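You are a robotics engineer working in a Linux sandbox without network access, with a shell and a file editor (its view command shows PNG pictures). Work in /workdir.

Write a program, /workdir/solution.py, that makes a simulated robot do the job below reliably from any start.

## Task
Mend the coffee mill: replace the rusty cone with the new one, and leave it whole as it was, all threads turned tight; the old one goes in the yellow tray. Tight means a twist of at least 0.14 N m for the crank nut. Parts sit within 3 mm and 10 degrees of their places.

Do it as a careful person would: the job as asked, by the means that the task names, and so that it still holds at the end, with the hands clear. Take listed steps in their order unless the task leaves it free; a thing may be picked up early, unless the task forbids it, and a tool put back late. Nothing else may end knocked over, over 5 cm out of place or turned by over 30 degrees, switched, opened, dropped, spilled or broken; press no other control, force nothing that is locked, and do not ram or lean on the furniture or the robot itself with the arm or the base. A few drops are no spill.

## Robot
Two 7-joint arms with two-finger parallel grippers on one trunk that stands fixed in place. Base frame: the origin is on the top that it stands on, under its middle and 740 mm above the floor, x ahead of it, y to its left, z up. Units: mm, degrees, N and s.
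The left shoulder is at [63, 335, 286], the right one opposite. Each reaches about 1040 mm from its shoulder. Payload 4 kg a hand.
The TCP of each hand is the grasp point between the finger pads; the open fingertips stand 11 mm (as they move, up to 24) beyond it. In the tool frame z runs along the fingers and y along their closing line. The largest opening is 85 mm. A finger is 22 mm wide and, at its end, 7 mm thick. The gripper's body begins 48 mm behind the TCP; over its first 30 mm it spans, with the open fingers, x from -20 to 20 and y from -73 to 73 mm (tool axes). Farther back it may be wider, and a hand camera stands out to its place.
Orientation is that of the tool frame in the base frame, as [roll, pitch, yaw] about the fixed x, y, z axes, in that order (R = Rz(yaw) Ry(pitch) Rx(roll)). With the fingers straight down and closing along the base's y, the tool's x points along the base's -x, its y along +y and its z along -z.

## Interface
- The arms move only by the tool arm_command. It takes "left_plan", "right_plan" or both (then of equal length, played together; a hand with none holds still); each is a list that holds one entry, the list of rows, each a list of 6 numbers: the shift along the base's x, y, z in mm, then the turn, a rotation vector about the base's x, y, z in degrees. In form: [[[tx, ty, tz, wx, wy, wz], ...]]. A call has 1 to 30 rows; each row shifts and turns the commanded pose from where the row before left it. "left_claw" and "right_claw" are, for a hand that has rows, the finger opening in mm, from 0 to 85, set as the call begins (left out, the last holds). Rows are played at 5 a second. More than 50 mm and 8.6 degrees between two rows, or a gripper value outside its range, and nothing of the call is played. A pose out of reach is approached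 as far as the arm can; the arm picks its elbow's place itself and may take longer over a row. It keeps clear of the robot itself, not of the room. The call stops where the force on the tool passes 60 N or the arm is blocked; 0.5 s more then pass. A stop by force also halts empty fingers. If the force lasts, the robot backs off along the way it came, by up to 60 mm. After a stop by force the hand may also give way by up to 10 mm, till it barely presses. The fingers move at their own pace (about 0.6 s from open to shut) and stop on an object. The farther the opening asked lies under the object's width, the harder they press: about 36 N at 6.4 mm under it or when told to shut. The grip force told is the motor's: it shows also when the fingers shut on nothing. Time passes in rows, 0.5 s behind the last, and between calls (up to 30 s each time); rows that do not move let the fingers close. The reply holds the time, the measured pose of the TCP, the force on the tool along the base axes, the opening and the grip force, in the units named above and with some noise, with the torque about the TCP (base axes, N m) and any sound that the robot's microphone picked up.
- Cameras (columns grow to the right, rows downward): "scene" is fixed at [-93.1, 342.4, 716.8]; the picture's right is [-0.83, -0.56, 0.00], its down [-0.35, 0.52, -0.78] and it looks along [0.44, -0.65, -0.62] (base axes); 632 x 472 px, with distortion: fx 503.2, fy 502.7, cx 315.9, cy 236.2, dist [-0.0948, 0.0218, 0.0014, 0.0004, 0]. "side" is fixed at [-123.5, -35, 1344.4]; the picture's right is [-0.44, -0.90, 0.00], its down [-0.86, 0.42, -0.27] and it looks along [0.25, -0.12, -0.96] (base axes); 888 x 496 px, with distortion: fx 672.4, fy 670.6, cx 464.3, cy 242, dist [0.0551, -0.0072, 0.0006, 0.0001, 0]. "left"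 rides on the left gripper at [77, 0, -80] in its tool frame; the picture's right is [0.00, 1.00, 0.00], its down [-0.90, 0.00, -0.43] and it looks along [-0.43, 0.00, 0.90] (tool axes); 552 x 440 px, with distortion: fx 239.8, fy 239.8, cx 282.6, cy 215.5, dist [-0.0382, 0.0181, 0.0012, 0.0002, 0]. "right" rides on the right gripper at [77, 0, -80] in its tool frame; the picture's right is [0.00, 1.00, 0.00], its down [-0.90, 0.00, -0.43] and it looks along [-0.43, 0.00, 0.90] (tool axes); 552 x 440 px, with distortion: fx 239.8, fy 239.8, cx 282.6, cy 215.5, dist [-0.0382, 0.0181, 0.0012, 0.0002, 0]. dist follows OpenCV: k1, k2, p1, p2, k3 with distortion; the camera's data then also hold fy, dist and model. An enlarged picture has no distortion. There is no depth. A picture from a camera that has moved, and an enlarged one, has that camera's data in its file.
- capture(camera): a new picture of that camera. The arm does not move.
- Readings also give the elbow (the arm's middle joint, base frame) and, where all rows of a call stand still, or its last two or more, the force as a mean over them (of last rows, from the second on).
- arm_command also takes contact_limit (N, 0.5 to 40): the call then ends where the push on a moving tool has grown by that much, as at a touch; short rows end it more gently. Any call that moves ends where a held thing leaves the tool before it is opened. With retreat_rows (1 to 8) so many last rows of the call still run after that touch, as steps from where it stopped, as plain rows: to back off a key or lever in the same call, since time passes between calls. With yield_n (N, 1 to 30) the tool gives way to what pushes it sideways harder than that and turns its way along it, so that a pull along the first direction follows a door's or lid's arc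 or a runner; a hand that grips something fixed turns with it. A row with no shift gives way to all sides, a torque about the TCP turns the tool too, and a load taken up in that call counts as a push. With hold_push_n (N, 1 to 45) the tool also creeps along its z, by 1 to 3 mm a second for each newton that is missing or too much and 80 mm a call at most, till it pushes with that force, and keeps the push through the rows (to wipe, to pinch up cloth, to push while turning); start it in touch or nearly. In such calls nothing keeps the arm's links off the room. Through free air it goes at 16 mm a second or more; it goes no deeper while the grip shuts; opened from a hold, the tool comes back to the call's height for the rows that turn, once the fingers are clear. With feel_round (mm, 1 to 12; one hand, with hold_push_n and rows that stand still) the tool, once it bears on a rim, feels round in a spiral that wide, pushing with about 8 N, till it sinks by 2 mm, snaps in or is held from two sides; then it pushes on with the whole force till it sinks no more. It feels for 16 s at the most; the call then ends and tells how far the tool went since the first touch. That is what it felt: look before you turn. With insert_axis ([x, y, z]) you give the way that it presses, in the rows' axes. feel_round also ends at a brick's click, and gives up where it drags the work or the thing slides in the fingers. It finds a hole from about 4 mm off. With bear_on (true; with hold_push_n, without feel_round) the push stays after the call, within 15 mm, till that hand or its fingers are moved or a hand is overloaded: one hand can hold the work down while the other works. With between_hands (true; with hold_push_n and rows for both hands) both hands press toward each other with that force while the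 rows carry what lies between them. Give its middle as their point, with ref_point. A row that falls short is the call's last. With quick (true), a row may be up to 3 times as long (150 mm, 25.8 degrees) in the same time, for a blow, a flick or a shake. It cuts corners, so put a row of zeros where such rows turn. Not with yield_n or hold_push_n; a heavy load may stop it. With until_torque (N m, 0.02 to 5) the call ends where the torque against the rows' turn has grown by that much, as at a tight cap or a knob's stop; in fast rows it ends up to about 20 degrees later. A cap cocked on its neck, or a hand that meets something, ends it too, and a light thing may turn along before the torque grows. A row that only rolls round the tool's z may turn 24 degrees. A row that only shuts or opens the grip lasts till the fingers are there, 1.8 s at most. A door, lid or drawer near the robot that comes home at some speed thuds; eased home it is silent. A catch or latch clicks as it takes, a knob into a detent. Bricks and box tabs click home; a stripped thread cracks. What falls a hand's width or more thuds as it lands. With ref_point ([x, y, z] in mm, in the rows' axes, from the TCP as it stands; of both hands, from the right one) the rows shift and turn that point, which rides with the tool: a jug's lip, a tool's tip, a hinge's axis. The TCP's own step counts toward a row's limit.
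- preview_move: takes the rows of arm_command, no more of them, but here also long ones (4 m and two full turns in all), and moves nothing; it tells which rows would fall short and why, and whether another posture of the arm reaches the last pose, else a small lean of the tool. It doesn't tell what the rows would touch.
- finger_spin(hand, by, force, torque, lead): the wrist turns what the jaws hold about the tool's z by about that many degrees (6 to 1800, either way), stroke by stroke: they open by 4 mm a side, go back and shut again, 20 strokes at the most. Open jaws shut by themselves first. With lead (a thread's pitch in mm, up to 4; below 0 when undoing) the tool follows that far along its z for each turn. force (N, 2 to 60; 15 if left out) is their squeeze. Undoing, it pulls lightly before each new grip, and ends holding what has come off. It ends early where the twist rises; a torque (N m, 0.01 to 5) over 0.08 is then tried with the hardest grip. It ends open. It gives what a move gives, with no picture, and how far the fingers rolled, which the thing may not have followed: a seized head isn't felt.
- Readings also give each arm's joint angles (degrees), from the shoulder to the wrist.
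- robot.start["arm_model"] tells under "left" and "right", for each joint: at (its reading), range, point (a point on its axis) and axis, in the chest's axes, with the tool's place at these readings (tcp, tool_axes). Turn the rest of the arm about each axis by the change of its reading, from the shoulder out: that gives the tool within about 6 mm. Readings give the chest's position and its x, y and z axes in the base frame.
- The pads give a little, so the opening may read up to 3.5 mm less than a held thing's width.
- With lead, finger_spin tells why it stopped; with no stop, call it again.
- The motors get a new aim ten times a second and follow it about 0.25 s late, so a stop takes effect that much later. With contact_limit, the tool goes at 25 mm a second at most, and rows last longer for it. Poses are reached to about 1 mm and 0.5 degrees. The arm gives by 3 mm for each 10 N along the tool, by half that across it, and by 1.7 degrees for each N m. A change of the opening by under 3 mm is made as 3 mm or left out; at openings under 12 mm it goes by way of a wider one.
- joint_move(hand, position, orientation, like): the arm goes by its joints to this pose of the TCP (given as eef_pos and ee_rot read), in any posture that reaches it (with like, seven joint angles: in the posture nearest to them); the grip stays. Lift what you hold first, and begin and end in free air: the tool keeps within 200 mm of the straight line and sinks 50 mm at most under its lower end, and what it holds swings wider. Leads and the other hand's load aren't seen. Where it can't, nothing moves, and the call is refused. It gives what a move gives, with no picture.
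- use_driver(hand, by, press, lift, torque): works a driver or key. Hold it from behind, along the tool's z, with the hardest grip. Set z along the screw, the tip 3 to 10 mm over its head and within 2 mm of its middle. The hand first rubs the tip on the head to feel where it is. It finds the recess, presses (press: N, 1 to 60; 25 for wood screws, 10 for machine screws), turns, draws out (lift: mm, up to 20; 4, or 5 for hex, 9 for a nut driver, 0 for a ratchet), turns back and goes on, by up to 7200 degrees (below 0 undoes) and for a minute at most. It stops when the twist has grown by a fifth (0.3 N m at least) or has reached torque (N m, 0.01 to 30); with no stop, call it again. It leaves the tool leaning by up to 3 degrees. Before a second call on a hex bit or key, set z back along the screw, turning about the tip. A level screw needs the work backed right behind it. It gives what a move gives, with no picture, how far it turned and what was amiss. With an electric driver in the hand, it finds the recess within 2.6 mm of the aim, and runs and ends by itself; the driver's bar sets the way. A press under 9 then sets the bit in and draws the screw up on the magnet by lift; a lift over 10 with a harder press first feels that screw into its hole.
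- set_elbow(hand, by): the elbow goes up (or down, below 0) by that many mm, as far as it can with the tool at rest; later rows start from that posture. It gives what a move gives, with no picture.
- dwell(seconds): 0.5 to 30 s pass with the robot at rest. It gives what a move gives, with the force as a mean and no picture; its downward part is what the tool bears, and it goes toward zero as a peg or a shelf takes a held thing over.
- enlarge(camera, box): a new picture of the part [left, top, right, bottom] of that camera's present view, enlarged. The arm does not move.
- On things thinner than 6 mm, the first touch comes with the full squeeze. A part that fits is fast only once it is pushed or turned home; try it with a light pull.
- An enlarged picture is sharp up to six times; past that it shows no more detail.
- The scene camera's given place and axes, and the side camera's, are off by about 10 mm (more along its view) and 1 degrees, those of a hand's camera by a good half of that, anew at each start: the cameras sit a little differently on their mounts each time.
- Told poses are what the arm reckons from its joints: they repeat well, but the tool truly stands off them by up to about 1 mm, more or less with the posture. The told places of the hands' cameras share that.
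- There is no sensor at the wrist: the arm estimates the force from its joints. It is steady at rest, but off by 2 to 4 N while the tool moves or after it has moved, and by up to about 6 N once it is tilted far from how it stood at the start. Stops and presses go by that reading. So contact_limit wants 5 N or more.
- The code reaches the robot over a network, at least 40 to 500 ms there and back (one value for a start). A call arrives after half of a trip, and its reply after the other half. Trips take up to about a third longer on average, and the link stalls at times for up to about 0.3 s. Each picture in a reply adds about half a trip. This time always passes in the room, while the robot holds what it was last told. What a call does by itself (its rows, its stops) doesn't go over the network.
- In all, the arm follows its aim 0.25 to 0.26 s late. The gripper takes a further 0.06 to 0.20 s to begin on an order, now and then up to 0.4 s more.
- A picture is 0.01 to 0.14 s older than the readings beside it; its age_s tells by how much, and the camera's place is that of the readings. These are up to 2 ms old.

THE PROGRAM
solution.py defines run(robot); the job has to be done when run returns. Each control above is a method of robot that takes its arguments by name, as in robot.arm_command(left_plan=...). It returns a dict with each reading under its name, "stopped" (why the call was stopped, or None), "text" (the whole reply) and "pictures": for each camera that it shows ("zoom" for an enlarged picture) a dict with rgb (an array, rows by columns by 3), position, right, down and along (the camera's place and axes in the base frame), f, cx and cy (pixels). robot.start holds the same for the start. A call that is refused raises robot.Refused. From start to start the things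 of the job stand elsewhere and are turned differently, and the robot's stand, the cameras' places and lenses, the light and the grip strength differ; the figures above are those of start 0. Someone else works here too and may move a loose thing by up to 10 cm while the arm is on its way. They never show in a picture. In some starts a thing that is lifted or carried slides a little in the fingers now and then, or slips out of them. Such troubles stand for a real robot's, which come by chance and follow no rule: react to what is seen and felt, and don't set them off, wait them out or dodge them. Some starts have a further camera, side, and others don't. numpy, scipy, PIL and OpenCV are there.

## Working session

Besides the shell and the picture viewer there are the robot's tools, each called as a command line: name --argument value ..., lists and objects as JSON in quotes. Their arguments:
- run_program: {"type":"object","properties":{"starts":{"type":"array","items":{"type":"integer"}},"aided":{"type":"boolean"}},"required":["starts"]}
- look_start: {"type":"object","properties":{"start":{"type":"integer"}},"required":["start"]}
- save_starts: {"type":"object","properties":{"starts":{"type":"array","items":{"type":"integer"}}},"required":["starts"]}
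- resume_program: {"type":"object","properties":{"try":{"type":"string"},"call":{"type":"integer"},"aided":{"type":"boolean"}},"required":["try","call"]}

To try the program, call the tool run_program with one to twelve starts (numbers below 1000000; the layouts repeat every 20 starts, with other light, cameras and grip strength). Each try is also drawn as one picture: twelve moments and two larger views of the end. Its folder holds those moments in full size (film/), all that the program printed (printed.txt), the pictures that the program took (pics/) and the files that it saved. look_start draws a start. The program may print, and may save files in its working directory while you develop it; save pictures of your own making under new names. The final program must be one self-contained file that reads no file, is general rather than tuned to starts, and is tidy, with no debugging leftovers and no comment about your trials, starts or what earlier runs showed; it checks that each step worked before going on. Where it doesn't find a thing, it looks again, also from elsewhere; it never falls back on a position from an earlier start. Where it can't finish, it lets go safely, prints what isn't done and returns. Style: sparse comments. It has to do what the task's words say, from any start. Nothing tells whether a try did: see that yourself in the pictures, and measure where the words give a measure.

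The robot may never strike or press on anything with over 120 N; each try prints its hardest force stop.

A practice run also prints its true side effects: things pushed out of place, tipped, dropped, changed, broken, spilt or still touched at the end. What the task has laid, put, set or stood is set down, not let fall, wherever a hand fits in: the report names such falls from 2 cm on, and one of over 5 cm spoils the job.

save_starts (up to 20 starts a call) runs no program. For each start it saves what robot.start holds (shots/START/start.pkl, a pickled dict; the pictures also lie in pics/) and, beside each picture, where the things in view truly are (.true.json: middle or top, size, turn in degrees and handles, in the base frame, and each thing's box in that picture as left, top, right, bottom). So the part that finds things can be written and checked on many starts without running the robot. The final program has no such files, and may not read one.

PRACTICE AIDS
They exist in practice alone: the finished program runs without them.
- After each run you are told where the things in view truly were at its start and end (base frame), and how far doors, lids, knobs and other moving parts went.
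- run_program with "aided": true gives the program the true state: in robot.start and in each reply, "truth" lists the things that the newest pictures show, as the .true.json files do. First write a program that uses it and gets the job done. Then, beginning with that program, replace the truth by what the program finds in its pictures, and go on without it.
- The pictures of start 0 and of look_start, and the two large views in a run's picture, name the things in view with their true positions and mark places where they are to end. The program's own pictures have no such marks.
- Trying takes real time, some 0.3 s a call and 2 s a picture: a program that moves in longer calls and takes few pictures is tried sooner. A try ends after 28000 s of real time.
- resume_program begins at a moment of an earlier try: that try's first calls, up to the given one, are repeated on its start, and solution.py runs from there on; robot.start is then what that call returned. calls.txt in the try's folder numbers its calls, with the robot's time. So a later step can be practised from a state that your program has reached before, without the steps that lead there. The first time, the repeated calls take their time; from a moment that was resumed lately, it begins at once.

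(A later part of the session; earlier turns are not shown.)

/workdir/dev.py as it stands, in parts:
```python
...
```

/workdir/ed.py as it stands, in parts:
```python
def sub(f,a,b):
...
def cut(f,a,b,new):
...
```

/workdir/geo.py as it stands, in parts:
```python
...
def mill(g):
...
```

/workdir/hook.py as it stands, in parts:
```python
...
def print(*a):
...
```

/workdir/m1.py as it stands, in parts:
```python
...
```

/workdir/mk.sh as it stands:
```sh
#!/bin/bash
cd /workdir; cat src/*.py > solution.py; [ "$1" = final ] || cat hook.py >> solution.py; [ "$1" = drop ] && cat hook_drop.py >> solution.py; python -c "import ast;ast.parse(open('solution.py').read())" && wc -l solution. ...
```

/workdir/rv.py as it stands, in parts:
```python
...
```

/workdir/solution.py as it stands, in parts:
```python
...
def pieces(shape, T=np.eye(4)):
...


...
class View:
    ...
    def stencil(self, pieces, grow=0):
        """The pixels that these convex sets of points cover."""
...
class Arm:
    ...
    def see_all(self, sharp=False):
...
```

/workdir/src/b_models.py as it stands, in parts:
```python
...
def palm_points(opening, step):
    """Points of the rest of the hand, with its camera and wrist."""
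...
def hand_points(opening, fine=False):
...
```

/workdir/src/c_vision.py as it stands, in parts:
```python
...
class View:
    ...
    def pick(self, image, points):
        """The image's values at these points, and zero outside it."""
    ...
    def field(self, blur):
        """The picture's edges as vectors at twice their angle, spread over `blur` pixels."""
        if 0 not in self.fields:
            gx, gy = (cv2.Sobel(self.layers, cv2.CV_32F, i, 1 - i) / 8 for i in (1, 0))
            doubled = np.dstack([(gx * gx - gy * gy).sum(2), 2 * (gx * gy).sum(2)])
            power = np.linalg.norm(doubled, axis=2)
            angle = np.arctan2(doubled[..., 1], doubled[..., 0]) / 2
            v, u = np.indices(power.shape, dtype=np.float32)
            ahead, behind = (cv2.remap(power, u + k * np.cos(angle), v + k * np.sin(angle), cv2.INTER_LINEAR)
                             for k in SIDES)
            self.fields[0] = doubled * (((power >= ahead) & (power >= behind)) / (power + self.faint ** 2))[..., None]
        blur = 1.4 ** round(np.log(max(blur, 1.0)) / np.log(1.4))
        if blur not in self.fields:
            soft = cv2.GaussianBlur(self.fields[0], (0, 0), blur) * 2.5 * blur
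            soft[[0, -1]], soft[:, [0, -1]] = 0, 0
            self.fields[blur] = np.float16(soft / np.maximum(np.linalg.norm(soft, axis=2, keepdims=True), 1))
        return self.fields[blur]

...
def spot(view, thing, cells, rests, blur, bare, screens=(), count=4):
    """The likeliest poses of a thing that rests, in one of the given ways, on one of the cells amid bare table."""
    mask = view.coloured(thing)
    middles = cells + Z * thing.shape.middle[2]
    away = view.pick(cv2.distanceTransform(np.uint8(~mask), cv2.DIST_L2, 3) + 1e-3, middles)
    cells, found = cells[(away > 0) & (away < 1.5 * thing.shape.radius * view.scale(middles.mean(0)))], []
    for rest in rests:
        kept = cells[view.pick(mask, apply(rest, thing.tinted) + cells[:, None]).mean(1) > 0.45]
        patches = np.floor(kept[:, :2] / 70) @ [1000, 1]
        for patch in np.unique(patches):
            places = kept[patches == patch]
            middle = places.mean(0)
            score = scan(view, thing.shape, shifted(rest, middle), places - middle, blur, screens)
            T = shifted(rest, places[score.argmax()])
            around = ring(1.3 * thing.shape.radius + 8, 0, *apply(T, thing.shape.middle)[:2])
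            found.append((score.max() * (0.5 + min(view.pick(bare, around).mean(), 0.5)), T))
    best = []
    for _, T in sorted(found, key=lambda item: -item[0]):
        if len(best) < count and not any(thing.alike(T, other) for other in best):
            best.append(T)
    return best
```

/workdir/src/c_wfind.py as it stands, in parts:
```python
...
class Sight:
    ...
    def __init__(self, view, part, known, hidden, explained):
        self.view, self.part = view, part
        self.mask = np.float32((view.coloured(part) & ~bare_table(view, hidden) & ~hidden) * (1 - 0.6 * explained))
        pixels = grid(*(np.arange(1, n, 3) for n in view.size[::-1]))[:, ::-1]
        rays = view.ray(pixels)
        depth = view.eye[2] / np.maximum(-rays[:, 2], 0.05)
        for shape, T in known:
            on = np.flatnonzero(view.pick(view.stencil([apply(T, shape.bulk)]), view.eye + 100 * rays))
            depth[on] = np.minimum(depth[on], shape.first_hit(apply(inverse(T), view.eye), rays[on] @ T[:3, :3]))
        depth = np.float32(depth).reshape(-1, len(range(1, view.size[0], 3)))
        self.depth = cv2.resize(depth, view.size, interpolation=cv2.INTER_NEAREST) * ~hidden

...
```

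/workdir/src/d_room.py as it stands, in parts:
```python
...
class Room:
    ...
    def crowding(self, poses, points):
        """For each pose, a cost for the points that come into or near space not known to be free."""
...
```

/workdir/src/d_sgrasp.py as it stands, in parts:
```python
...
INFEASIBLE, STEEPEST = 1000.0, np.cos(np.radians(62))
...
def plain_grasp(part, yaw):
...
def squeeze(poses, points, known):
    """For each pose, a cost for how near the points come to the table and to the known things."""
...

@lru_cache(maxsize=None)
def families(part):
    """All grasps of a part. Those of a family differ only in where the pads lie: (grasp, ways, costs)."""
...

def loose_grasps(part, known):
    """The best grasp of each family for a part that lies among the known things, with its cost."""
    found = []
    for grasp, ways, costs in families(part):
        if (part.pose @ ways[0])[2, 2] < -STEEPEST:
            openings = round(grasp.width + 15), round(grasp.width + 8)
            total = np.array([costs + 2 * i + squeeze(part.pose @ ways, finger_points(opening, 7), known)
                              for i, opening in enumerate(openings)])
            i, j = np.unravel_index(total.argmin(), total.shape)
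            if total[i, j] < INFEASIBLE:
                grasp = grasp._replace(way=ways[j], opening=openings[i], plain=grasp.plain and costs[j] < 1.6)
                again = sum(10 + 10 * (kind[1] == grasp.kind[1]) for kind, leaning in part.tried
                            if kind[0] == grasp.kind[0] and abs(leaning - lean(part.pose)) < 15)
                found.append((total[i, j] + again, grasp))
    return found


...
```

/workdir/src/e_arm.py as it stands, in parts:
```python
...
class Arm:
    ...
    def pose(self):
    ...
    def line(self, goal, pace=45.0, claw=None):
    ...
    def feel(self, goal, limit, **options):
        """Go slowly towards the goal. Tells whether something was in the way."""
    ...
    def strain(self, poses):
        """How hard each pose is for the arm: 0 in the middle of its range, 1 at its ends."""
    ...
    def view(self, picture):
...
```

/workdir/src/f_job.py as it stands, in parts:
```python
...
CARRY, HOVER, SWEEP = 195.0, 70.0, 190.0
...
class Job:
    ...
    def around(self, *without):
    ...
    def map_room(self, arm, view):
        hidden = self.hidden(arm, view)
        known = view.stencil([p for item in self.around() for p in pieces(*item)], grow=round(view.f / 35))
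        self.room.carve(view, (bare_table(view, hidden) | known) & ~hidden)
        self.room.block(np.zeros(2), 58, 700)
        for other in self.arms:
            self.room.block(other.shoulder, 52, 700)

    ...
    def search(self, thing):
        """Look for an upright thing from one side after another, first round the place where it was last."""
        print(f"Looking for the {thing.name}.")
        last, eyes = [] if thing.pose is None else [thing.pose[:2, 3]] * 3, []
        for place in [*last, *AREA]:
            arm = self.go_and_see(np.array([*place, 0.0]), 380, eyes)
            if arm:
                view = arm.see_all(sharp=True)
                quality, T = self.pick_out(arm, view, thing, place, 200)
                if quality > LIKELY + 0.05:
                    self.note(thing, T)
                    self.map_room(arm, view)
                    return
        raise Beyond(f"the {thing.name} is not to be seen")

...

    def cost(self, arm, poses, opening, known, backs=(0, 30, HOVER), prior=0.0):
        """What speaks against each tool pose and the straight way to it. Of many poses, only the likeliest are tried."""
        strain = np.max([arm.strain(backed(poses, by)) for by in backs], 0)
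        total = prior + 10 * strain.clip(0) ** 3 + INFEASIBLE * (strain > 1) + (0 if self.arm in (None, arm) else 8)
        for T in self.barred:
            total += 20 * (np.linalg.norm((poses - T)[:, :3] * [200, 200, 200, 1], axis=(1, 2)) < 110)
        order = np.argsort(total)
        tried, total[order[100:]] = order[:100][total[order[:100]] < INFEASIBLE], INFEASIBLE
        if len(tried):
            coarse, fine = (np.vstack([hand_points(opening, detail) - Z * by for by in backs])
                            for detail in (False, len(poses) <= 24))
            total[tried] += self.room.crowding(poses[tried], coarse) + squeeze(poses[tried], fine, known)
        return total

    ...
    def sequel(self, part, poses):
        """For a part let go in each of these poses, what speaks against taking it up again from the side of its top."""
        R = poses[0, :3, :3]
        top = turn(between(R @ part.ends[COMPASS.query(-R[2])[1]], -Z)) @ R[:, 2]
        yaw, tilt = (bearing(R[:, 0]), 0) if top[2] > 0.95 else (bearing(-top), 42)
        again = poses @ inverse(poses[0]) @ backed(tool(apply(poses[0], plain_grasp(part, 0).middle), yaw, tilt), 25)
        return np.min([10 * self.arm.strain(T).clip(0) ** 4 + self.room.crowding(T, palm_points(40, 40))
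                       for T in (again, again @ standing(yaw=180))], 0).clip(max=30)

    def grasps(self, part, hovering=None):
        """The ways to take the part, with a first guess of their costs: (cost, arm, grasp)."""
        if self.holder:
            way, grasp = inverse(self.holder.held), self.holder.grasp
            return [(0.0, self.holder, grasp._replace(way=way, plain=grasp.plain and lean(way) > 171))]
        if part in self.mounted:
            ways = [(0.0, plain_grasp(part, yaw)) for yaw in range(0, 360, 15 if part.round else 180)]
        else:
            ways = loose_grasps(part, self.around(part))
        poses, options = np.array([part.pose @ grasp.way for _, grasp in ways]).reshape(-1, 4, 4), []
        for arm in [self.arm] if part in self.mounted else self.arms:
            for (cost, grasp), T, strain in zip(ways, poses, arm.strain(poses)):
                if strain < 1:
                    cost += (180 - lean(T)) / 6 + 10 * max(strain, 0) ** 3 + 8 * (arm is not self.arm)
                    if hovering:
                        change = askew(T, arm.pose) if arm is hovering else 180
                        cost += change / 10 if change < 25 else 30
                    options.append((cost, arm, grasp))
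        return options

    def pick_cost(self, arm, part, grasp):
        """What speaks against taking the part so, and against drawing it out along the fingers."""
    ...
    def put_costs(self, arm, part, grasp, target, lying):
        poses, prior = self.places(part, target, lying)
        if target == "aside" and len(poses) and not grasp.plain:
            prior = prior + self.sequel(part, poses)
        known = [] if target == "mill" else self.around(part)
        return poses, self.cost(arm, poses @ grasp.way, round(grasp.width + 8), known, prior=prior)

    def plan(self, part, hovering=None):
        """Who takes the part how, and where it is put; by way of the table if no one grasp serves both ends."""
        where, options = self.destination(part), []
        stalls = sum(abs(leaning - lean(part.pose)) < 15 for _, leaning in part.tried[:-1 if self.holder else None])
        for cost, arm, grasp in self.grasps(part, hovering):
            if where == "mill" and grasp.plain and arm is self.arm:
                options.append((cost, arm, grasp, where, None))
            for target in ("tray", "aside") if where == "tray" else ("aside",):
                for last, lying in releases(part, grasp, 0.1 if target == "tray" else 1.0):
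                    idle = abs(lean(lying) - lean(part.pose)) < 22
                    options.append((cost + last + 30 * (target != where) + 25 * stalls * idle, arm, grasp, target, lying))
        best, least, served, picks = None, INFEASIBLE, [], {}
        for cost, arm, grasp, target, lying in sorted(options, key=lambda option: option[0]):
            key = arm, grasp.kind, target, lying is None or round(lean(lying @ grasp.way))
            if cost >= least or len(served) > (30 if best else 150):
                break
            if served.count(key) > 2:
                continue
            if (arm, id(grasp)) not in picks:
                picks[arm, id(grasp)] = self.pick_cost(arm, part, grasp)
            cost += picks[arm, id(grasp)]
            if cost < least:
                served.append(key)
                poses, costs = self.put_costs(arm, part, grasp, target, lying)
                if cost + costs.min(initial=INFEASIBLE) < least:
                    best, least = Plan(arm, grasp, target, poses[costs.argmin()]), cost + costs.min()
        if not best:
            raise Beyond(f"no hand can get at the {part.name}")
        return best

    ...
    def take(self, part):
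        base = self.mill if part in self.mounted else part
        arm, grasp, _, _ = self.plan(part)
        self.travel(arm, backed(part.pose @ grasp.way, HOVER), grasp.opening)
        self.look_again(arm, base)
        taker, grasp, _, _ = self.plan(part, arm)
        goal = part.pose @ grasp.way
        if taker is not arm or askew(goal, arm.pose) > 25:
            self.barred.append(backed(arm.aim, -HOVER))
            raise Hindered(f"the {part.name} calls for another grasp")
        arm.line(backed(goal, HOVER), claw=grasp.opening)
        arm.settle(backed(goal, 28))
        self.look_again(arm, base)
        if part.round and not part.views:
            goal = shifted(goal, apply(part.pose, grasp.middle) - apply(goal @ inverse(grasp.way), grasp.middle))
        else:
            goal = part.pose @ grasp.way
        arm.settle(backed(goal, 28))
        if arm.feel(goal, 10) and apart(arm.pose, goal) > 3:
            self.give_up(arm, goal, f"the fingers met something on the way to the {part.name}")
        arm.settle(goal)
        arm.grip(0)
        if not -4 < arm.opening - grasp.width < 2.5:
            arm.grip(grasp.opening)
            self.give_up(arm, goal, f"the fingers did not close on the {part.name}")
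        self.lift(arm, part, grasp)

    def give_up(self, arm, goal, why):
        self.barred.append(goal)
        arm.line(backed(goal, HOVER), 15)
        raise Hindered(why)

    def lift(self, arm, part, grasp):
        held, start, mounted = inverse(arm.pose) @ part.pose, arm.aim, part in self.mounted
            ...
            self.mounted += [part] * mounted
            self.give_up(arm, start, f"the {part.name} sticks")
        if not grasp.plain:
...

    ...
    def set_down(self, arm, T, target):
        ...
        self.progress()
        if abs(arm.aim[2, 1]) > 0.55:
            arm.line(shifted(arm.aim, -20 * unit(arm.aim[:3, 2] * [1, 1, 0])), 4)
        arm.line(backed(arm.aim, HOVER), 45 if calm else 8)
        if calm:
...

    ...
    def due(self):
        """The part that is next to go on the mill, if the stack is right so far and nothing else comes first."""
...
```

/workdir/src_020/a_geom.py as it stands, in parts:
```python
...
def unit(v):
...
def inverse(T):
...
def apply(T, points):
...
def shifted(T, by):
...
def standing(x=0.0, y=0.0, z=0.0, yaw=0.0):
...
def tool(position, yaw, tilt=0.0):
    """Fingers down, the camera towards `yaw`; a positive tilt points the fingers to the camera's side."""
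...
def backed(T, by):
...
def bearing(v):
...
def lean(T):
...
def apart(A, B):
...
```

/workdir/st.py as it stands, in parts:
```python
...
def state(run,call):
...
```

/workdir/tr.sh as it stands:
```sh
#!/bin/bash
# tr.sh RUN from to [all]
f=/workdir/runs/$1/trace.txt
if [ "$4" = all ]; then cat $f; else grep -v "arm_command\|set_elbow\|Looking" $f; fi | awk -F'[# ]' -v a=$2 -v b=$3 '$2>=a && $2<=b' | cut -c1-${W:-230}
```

```bash
cd /workdir; cat > /tmp/e.py <<'E'
from ed import *
sub('c_vision.py','''    for rest in rests:
        kept = cells[view.pick(mask, apply(rest, thing.tinted) + cells[:, None]).mean(1) > 0.45]
        patches = np.floor(kept[:, :2] / 70) @ [1000, 1]
        for patch in np.unique(patches):
            places = kept[patches == patch]
            middle = places.mean(0)
''','''    patches = np.floor(cells[:, :2] / 70) @ [1000, 1]
    for patch in (cells[patches == number] for number in np.unique(patches)):
        for rest in rests:
            places = patch[view.pick(mask, apply(rest, thing.tinted) + patch[:, None]).mean(1) > 0.45]
            if not len(places):
                continue
            middle = places.mean(0)
''')
sub('c_vision.py','''            self.fields[0] = doubled * (((power >= ahead) & (power >= behind)) / (power + self.faint ** 2))[..., None]
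''','''            crest = (power >= ahead) & (power >= behind)
            self.fields[0] = np.float16(doubled * (crest / (power + self.faint ** 2))[..., None])
''')
sub('c_vision.py','cv2.GaussianBlur(self.fields[0], (0, 0), blur)','cv2.GaussianBlur(np.float32(self.fields[0]), (0, 0), blur)')
sub('c_wfind.py','self.mask = np.float32((view','self.mask = np.float16((view')
sub('c_wfind.py','self.depth = cv2.resize(depth, view.size, interpolation=cv2.INTER_NEAREST) * ~hidden','self.depth = np.float16(cv2.resize(depth, view.size, interpolation=cv2.INTER_NEAREST) * ~hidden)')
E
cat ed.py; python /tmp/e.py; python m2.py; python m1.py
```

```text
def sub(f,a,b):
    f='/workdir/src/'+f; s=open(f).read(); assert s.count(a)==1,(f,a,s.count(a)); open(f,'w').write(s.replace(a,b))
def cut(f,a,b,new):
    f='/workdir/src/'+f; s=open(f).read(); assert s.count(a)==1,(a,s.count(a)); i=s.index(a); j=s.index(b,i+1) if b else len(s); open(f,'w').write(s[:i]+new+s[j:])
bare maxrss 12 cur 12
imports maxrss 85 cur 85
job cur 7 peak 13
recs cur 18 peak 116
view cur 32 peak 73
bare cur 34 peak 90
spot mill 75562 8.0s [206.4 136.8] cur 45 peak 118
bare cur 45 peak 102
spot tray 75562 2.3s [ 224.4 -158.4] cur 45 peak 58
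bare cur 50 peak 107
spot new cone 264466 5.2s [217.44  -3.84] cur 61 peak 96
spot maxrss 266 cur 244
state cur 65 peak 178
families cur 67 peak 74
outcomes cur 67 peak 68
sketches cur 70 peak 73
families cur 72 peak 78
outcomes cur 72 peak 73
sketches cur 75 peak 78
families cur 79 peak 82
outcomes cur 79 peak 80
sketches cur 82 peak 85
families cur 87 peak 98
outcomes cur 87 peak 88
sketches cur 90 peak 93
plan cur 90 peak 105
plan cur 91 peak 113
end maxrss 282 cur 282
loaded maxrss 252 cur 252
sight cur 20 peak 75
guesses 84906 cur 31 peak 55
add cur 56 peak 121
sight cur 73 peak 129
guesses 87689 cur 74 peak 109
add cur 96 peak 165
end maxrss 438 cur 438
{0: dtype('float16'), 2.7439999999999993: dtype('float16'), 1.9599999999999997: dtype('float16'), 5.378239999999998: dtype('float16'), 3.8415999999999992: dtype('float16'), 1.4: dtype('float16')} float32 float16 float16
```

```bash
cd /workdir; cat runs/023_start10/printed.txt; grep -n "did not close" runs/023_start10/trace.txt | head; n=$(grep -m1 "did not close" runs/023_start10/trace.txt | sed 's/^#\([0-9]*\).*/\1/'); W=215 ./tr.sh 023_start10 $((n-16)) $((n+1)) all
```

```text
#204 t=321 Trouble: the bridge bar slipped out of the fingers.
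#246 t=410 Trouble: the fingers did not close on the bridge bar.
#262 t=430 Trouble: the fingers did not close on the bridge bar.
#276 t=449 Trouble: the fingers did not close on the bridge bar.
#279 t=451 Trouble: the bridge bar was not where it had been.
#304 t=544 Trouble: no hand can get at the bridge bar.
#348 t=655 Stopping, as no hand can get at the bridge bar. Not done: fit the new cone, fit the bridge bar, fit the crank, fit the crank nut, tighten the nut.
real 1612 MB 512 cpu 150
208:#246 t=410 >> Trouble: the fingers did not close on the bridge bar.
226:#262 t=430 >> Trouble: the fingers did not close on the bridge bar.
242:#276 t=449 >> Trouble: the fingers did not close on the bridge bar.
#230 t=377    arm_command left {'left_plan': 6} [108.5, 600.2, 451.0] [180.0, -0.3, 79.8] F [3.0, -1.8, 1.4] M 0.03 w 85.2 el [-81.1, 361.0, 681.0] q7 -26.9  []
#231 t=379    set_elbow left {'by': 200} [108.8, 600.2, 450.9] [180.0, -0.3, 79.7] F [2.5, -2.4, 1.1] M -0.01 w 85.2 el [-30.1, 324.1, 697.1] q7 -15.2  ['left hand out of reach, approached as far as the arm can: row
#233 t=381    arm_command right {'right_plan': 30, 'right_claw': 33.0} [407.3, -304.2, 337.0] [169.3, 19.1, 86.3] F [0.5, -0.9, -0.1] M 0.13 w 33.5 el [78.1, -323.9, 706.1] q7 59.5  []
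#234 t=388    arm_command right {'right_plan': 23, 'right_claw': 33.0} [348.1, -8.5, 96.7] [-179.7, 31.4, 163.6] F [0.8, 1.7, 0.2] M 0.02 w 33.5 el [150.0, -110.9, 634.1] q7 49.0  []
#235 t=394 relook bridge bar [4.3000e-01 8.7411e+02] (388.1,-20.5,0.3 y73.6 l1.8) TRUE [388.0, -20.0, 9.0] y-106.0 t0
#235 t=394 plan bridge bar (388.1,-20.5,0.3 y73.6 l1.8) right kind (1, 340, 0) at [ 4.   0.  22.1] w 17.8 33 picktilt 22 aside (351.1,178.1,0.0 y100.0 l0.0) puttilt 20
#236 t=394    arm_command right {'right_plan': 2, 'right_claw': 33.0} [357.2, -11.7, 102.1] [-179.8, 21.9, 163.6] F [1.6, 0.3, -0.1] M 0.02 w 33.5 el [187.1, -151.0, 645.1] q7 66.0  []
#237 t=396    arm_command right {'right_plan': 2} [373.0, -16.7, 63.1] [-179.7, 21.8, 163.6] F [-0.5, -0.5, -0.4] M 0.16 w 33.5 el [204.2, -126.3, 624.1] q7 62.2  []
#238 t=397 relook bridge bar [3.4000e-01 8.7073e+02] (388.1,-20.1,0.2 y73.6 l0.6) TRUE [388.0, -20.0, 9.0] y-106.0 t0
#239 t=397    arm_command right {'right_plan': 1} [375.7, -16.3, 63.5] [-179.8, 19.5, 163.6] F [0.0, -0.7, -0.9] M 0.04 w 33.5 el [217.0, -135.9, 625.0] q7 66.7  []
#240 t=399    arm_command right {'right_plan': 7, 'contact_limit': 10} [384.4, -18.4, 39.6] [-179.9, 19.4, 163.6] F [-1.0, 0.5, 4.7] M 0.12 w 33.2 el [226.0, -120.9, 610.9] q7 64.3  []
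#241 t=401    arm_command right {'right_plan': 1} [384.4, -18.4, 39.6] [180.0, 19.3, 163.7] F [-1.3, -0.6, 5.2] M 0.12 w 33.5 el [227.1, -121.0, 610.9] q7 64.4  []
#242 t=402    arm_command right {'right_plan': 1} [384.4, -18.4, 39.5] [180.0, 19.4, 163.6] F [-1.5, -0.4, 11.1] M 0.09 w 33.5 el [227.1, -121.0, 610.9] q7 64.2  []
#243 t=403    arm_command right {'right_plan': 1} [384.4, -18.5, 39.5] [179.9, 19.3, 163.6] F [-2.7, 0.4, 15.1] M 0.08 w 34.0 el [227.1, -121.0, 610.9] q7 64.2  []
#244 t=404    arm_command right {'right_plan': 1, 'right_claw': 0.0} [383.8, -16.8, 43.6] [179.5, 19.6, 163.4] F [-5.6, 1.6, 26.1] M -0.06 w 2.0 el [223.0, -122.8, 614.0] q7 63.8  []
#245 t=406    arm_command right {'right_plan': 1, 'right_claw': 33.0} [383.5, -16.8, 43.4] [179.3, 19.4, 163.5] F [1.3, 1.0, 1.0] M -0.07 w 32.8 el [223.9, -123.9, 614.0] q7 63.9  []
#246 t=408    arm_command right {'right_plan': 8} [362.6, -14.3, 97.9] [179.8, 19.4, 163.7] F [2.0, 0.2, -0.2] M -0.16 w 32.8 el [203.0, -161.9, 643.9] q7 69.2  []
#246 t=410 >> Trouble: the fingers did not close on the bridge bar.
#246 t=410 plan bridge bar (388.1,-20.1,0.2 y73.6 l0.6) right kind (1, 330, 0) at [ 8.   0.  20.6] w 17.8 33 picktilt 29 aside (351.1,178.1,0.0 y100.0 l0.0) puttilt 30
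```

```bash
cd /workdir; grep -h "plan bridge bar" runs/0{19,20,21,22,23}_*/trace.txt | grep -o "l[0-9.]*) [a-z]* kind ([0-9], [0-9]*" | sed 's/\.[0-9]*) [a-z]* / /' | awk '{l=substr($1,2); printf "%d %s %s\n", int(l/30+0.5)*30,$3,$4}' | sort | uniq -c | sort -k2,2n -k3,3 | awk '{printf "%s:l%s%s%s  ",$1,$2,$3,$4}'; echo; grep -H "did not close\|met something\|sticks" runs/0{19,20,21,22,23}_*/printed.txt | cut -c1-140
```

```text
3:l0(0,340  176:l0(0,0  2:l0(1,340  3:l0(1,350  4:l0(1,320  6:l0(1,330  3:l0(3,350  2:l0(4,0  2:l0(4,10  3:l90(1,270  3:l90(2,160  3:l90(5,180  
runs/021_start47/printed.txt:#168 t=230 Trouble: the fingers did not close on the nut.
runs/021_start47/printed.txt:#378 t=524 Trouble: the fingers met something on the way to the crank nut.
runs/021_start47/printed.txt:#390 t=540 Trouble: the fingers met something on the way to the crank nut.
runs/021_start47/printed.txt:#399 t=552 Trouble: the fingers met something on the way to the crank nut.
runs/023_start10/printed.txt:#246 t=410 Trouble: the fingers did not close on the bridge bar.
runs/023_start10/printed.txt:#262 t=430 Trouble: the fingers did not close on the bridge bar.
runs/023_start10/printed.txt:#276 t=449 Trouble: the fingers did not close on the bridge bar.
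runs/023_start3/printed.txt:#336 t=620 Trouble: the fingers met something on the way to the bridge bar.grep: runs/022_*/trace.txt: No such file or directory
```

```bash
cd /workdir; python rv.py 023_start10 | tr '|' '\n' | grep -n relook | head -8
```

```text
32: 31:235 relook 
33: 32:238 relook 
34: 33:249 relook 
35: 34:254 relook 
36: 35:265 relook 
37: 36:268 relook 
38: 37:279 relook 
```

```bash
cd /workdir; python rv.py 023_start10 2 1.0 31 32 34 37
```

```text
(no output)
```

View /workdir/view/a.png

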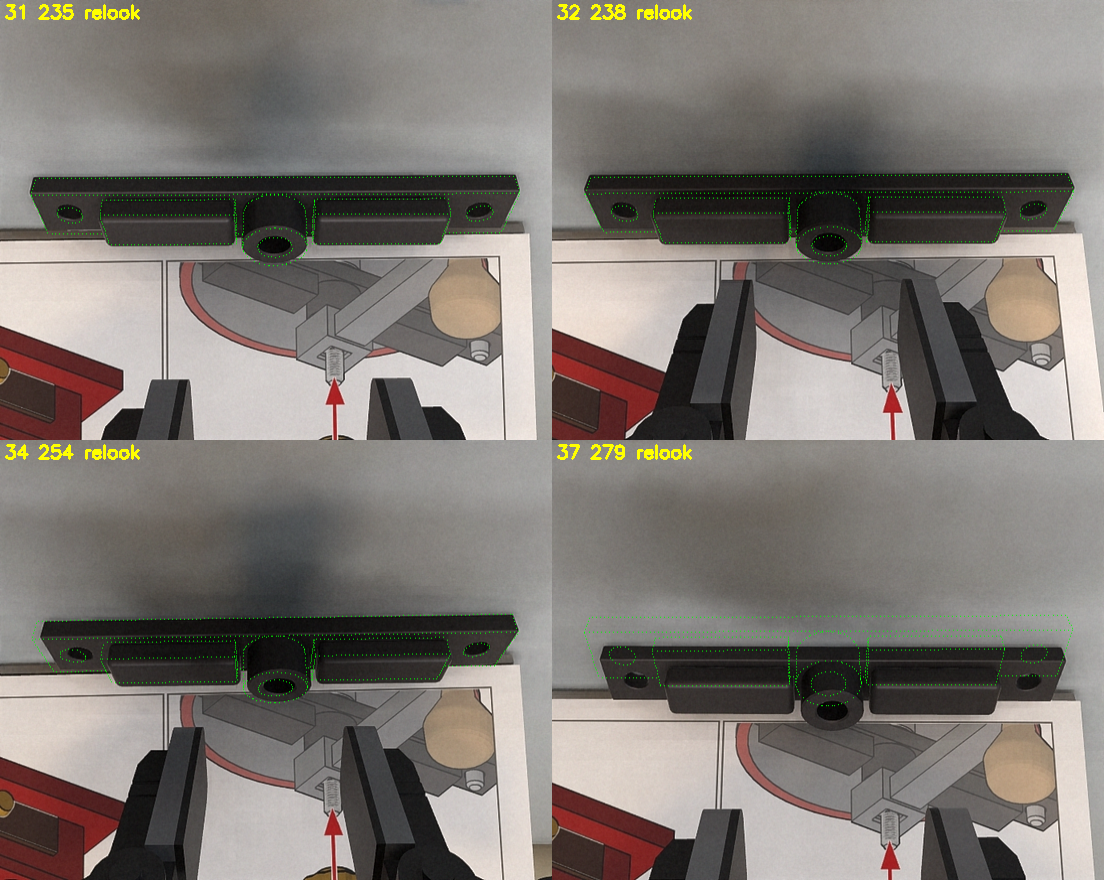

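```bash
cd /workdir; cat > /tmp/e.py <<'E'
from ed import *
sub('d_sgrasp.py','''def loose_grasps(part, known):
    """The best grasp of each family for a part that lies among the known things, with its cost."""
    found = []
    for grasp, ways, costs in families(part):
        if (part.pose @ ways[0])[2, 2] < -STEEPEST:
            openings = round(grasp.width + 15), round(grasp.width + 8)
            total = np.array([costs + 2 * i + squeeze(part.pose @ ways, finger_points(opening, 7), known)
                              for i, opening in enumerate(openings)])
''','''def loose_grasps(part, known, room):
    """The best grasp of each family for a part that lies among the known things, with its cost."""
    found = []
    for grasp, ways, costs in families(part):
        poses = part.pose @ ways
        if poses[0, 2, 2] < -STEEPEST:
            openings = round(grasp.width + 15), round(grasp.width + 8)
            total = np.array([costs + 2 * i + squeeze(poses, points, known) + room.crowding(poses, points) / 20
                              for i, points in enumerate(finger_points(opening, 7) for opening in openings)])
''')
sub('d_sgrasp.py','''sum(10 + 10 * (kind[1] == grasp.kind[1])''','''sum(15 + 10 * (kind[1] == grasp.kind[1])''')
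sub('d_sgrasp.py','''@lru_cache(maxsize=None)
def outcomes(part):''','''def slide_off(T):
    """The level shift by which the hand first leaves a part that it has let go with one finger under it."""
    return -20 * unit(T[:3, 2] * [1, 1, 0]) * (abs(T[2, 1]) > 0.55)


@lru_cache(maxsize=None)
def outcomes(part):''')
sub('f_job.py','loose_grasps(part, self.around(part))','loose_grasps(part, self.around(part), self.room)')
sub('f_job.py','''backs=(0, 30, HOVER), prior=0.0):''','''backs=(0, 30, HOVER), prior=0.0, slide=0.0):''')
sub('f_job.py','''np.vstack([hand_points(opening, detail) - Z * by for by in backs])''','''np.vstack([hand_points(opening, detail) - Z * by + slide * (by > 0) for by in backs])''')
cut('f_job.py','''        if target == "aside" and len(poses) and not grasp.plain:''','''    def plan(self''','''        if not len(poses):
            return poses, prior
        if target == "aside" and (part is self.due() or not grasp.plain):
            prior = prior + self.sequel(part, poses)
        tools, known = poses @ grasp.way, [] if target == "mill" else self.around(part)
        slide = slide_off(tools[0]) @ tools[0, :3, :3]
        return poses, self.cost(arm, tools, round(grasp.width + 8), known, (0, 25, 48, HOVER), prior, slide)

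''')
sub('f_job.py','''        if abs(arm.aim[2, 1]) > 0.55:
            arm.line(shifted(arm.aim, -20 * unit(arm.aim[:3, 2] * [1, 1, 0])), 4)
''','''        if slide_off(arm.aim).any():
            arm.line(shifted(arm.aim, slide_off(arm.aim)), 4)
''')
cut('f_job.py','''        yaw, tilt = (bearing(R[:, 0]), 0) if top''','''    def grasps(self''','''        yaw, tilt = (bearing(R[:, 0]), 0) if top[2] > 0.95 else (bearing(-top), 42)
        again = poses @ inverse(poses[0]) @ backed(tool(apply(poses[0], plain_grasp(part, 0).middle), yaw, tilt), 25)
        costs = []
        for side in (0, 180):
            T = again @ standing(yaw=side)
            fitting = self.mill.pose @ part.home @ plain_grasp(part, side).way
            useless = part.period == 360 and not tilt and self.arm.strain(fitting[None])[0] > 0.95
            costs.append(10 * self.arm.strain(T).clip(0) ** 4 + self.room.crowding(T, palm_points(40, 40)) + 30 * useless)
        return np.min(costs, 0).clip(max=30)

''')
sub('f_job.py','''        if arm.feel(goal, 10) and apart(arm.pose, goal) > 3:
            self.give_up(arm, goal, f"the fingers met something on the way to the {part.name}")
''','''        arm.feel(goal, 10)
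        if (goal - arm.pose)[:3, 3] @ goal[:3, 2] > 2.3:
            self.give_up(arm, part, grasp, f"the fingers met something on the way to the {part.name}")
''')
sub('f_job.py','''self.give_up(arm, goal, f"the fingers did not close''','''self.give_up(arm, part, grasp, f"the fingers did not close''')
sub('f_job.py','''    def give_up(self, arm, goal, why):
        self.barred.append(goal)
        arm.line(backed(goal, HOVER), 15)
''','''    def give_up(self, arm, part, grasp, why):
        part.tried.append((grasp.kind, lean(part.pose)))
        self.barred.append(arm.aim)
        arm.line(backed(arm.aim, HOVER), 15)
''')
sub('f_job.py','''self.give_up(arm, start, f"the {part.name} sticks")''','''self.give_up(arm, part, grasp, f"the {part.name} sticks")''')
E
python /tmp/e.py; cat > /tmp/a.py <<'E'
from st import *
J,P,r=state('023_start13',613)
p=J.crank
for k in range(3):
    t0=time.time(); r=J.plan(p); print(r.arm.name,r.grasp.kind,r.target,r.pose[:3,3].round(),bearing(r.pose[:,0]),time.time()-t0); p.pose=r.pose
    if r.target=='mill': break
J,P,r=state('023_start10',238)
p=J.bar; J.fallen={p:np.inf}; p.views=[1]
for k in range(5):
    t0=time.time(); r=J.plan(p); print(r.arm.name,r.grasp.kind,apply(inverse(r.grasp.way),r.grasp.middle).round(1),r.grasp.opening,r.target,r.pose[:3,3].round(),bearing(r.pose[:,0]),J.pick_cost(r.arm,p,r.grasp),time.time()-t0); p.tried.append((r.grasp.kind,0));J.barred.append(p.pose@r.grasp.way)
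E
python /tmp/a.py; W=200 ./tr.sh 021_start47 355 420
```

```text
right (0, 0, 0) aside [308. 235.   0.] -40.00000000000002 2.9943161010742188
right (0, 0, 1) mill [200. 149. 102.] -117.97762818143912 0.5791501998901367
right (1, 340, 0) [ 4.   0.  22.1] 33 aside [351. 178.   0.] 100.0 838.0592679648273 2.5338633060455322
right (1, 340, 0) [ 4.   0.  22.1] 33 aside [351. 178.   0.] 100.0 858.0592679648273 0.9226865768432617
#358 t=493 plan crank (519.7,-77.3,0.5 y-159.7 l3.0) right kind (0, 0, 1) at [ 0.   0.  16.6] w 18 33 picktilt 3 mill (182.4,108.7,101.2 y-100.0 l0.0) puttilt 0
#362 t=500 examine mill q=0.63 col=0.94 (182.3,109.0,-0.5 y-10.2 l0.0) from (182.4,108.7,-0.8 y-10.0 l0.0) TRUE [182.0, 110.0, 63.0] y-10.0 t0
#364 t=502 hold crank ok=True q=0.65 shift [-0.53  0.   -0.37] turn [-0.   1.2  0.3] (182.5,109.4,137.0 y-100.1 l1.5) TRUE [175.0, 70.0, 156.0] y-100.0 t1
#369 t=508 examine crank q=0.38 col=0.93 (182.9,107.8,101.5 y-100.1 l0.0) from (182.3,109.0,101.5 y-100.1 l0.0) TRUE [175.0, 69.0, 118.0] y-100.0 t6
#369 t=508 plan crank nut (214.8,-2.6,0.2 y-38.6 l1.2) right kind (0, 0, 0) at [ 0.   0.  15.8] w 26.5 42 picktilt 1 mill (182.3,109.0,120.5 y4.8 l0.0) puttilt 0
#372 t=516 relook crank nut [  0.63 251.2 ] (214.6,-2.6,0.5 y-38.2 l2.4) TRUE [214.0, -2.0, 10.0] y34.0 t0
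#372 t=516 plan crank nut (214.6,-2.6,0.5 y-38.2 l2.4) right kind (0, 0, 0) at [ 0.   0.  15.8] w 26.5 42 picktilt 2 mill (182.3,109.0,120.5 y4.8 l0.0) puttilt 0
#375 t=520 relook crank nut [  0.57 256.6 ] (214.8,-2.6,0.9 y-37.5 l1.4) TRUE [214.0, -2.0, 10.0] y34.0 t0
#378 t=524 >> Trouble: the fingers met something on the way to the crank nut.
#378 t=524 plan crank nut (214.8,-2.6,0.9 y-37.5 l1.4) right kind (0, 0, 0) at [ 0.   0.  15.8] w 26.5 42 picktilt 1 mill (182.3,109.0,120.5 y4.8 l0.0) puttilt 0
#381 t=528 relook crank nut [  0.64 251.9 ] (214.5,-3.1,0.3 y-37.0 l0.9) TRUE [214.0, -2.0, 10.0] y34.0 t0
#381 t=528 plan crank nut (214.5,-3.1,0.3 y-37.0 l0.9) right kind (0, 0, 0) at [ 0.   0.  15.8] w 26.5 42 picktilt 1 mill (182.3,109.0,120.5 y4.8 l0.0) puttilt 0
#385 t=534 relook crank nut [  0.56 255.97] (214.6,-2.7,0.6 y-37.1 l1.3) TRUE [214.0, -2.0, 10.0] y34.0 t0
#390 t=540 >> Trouble: the fingers met something on the way to the crank nut.
#390 t=540 plan crank nut (214.6,-2.7,0.6 y-37.1 l1.3) right kind (0, 0, 0) at [ 0.   0.  15.8] w 26.5 42 picktilt 1 mill (182.3,109.0,120.5 y34.8 l0.0) puttilt 0
#393 t=544 relook crank nut [  0.72 254.02] (214.2,-3.2,0.1 y-37.3 l1.1) TRUE [214.0, -2.0, 10.0] y34.0 t0
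#393 t=544 plan crank nut (214.2,-3.2,0.1 y-37.3 l1.1) right kind (0, 0, 0) at [ 0.   0.  15.8] w 26.5 42 picktilt 1 mill (182.3,109.0,120.5 y34.8 l0.0) puttilt 0
#396 t=548 relook crank nut [  0.61 258.7 ] (214.1,-3.2,0.5 y-37.5 l0.4) TRUE [214.0, -2.0, 10.0] y34.0 t0
#399 t=552 >> Trouble: the fingers met something on the way to the crank nut.
#399 t=552 plan crank nut (214.1,-3.2,0.5 y-37.5 l0.4) right kind (0, 0, 0) at [ 0.   0.  15.8] w 26.5 42 picktilt 0 mill (182.3,109.0,120.5 y-10.2 l0.0) puttilt 0
#402 t=558 relook crank nut [  0.69 250.89] (214.6,-2.7,0.9 y-37.3 l0.7) TRUE [214.0, -2.0, 10.0] y34.0 t0
#402 t=558 plan crank nut (214.6,-2.7,0.9 y-37.3 l0.7) right kind (0, 340, 0) at [-0.  -0.  15.8] w 26.5 34 picktilt 19 aside (442.3,-111.0,0.0 y-40.0 l0.0) puttilt 20
#406 t=564 relook crank nut [  0.65 244.45] (214.9,-2.9,0.7 y-37.6 l1.4) TRUE [214.0, -2.0, 10.0] y34.0 t0
#414 t=575 plan crank nut (214.9,-2.9,0.7 y-37.6 l1.4) right kind (0, 340, 0) at [-0.1  0.  15.9] w 26.5 34 picktilt 19 aside (442.3,-111.0,0.0 y-40.0 l0.0) puttilt 20
#419 t=580 hold crank nut ok=True q=0.71 shift [-0.72  0.14  0.17] turn [ 0.5 -0.3 -0.4] (441.9,-110.7,34.4 y-40.1 l0.7) TRUE [442.0, -110.0, 45.0] y31.0 t2Traceback (most recent call last):
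  File "/tmp/a.py", line 10, in <module>
    t0=time.time(); r=J.plan(p); print(r.arm.name,r.grasp.kind,apply(inverse(r.grasp.way),r.grasp.middle).round(1),r.grasp.opening,r.target,r.pose[:3,3].round(),bearing(r.pose[:,0]),J.pick_cost(r.arm,p,r.grasp),time.time()-t0); p.tried.append((r.grasp.kind,0));J.barred.append(p.pose@r.grasp.way)
                      ~~~~~~^^^
  File "/workdir/src/f_job.py", line 383, in plan
    raise Beyond(f"no hand can get at the {part.name}")
dev.Beyond: no hand can get at the bridge bar
```

```bash
cd /workdir; cat > /tmp/e.py <<'E'
from ed import *
sub('f_job.py','''        known = view.stencil([p for item in self.around() for p in pieces(*item)], grow=round(view.f / 35))
''','''        sure = self.around(*(thing for thing in self.things if thing.lost))
        known = view.stencil([p for item in sure for p in pieces(*item)], grow=round(view.f / 35))
''')
sub('f_job.py','''        view = arm.see_all(sharp=True)
        explained =''','''        view = arm.see_all(sharp=True)
        self.map_room(arm, view)
        explained =''')
E
python /tmp/e.py; ./mk.sh final; python -m pyflakes solution.py 2>&1 | head; awk 'length>125' solution.py | wc -l
```

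```text
2017 solution.py
python3.13: No module named pyflakes
1
```

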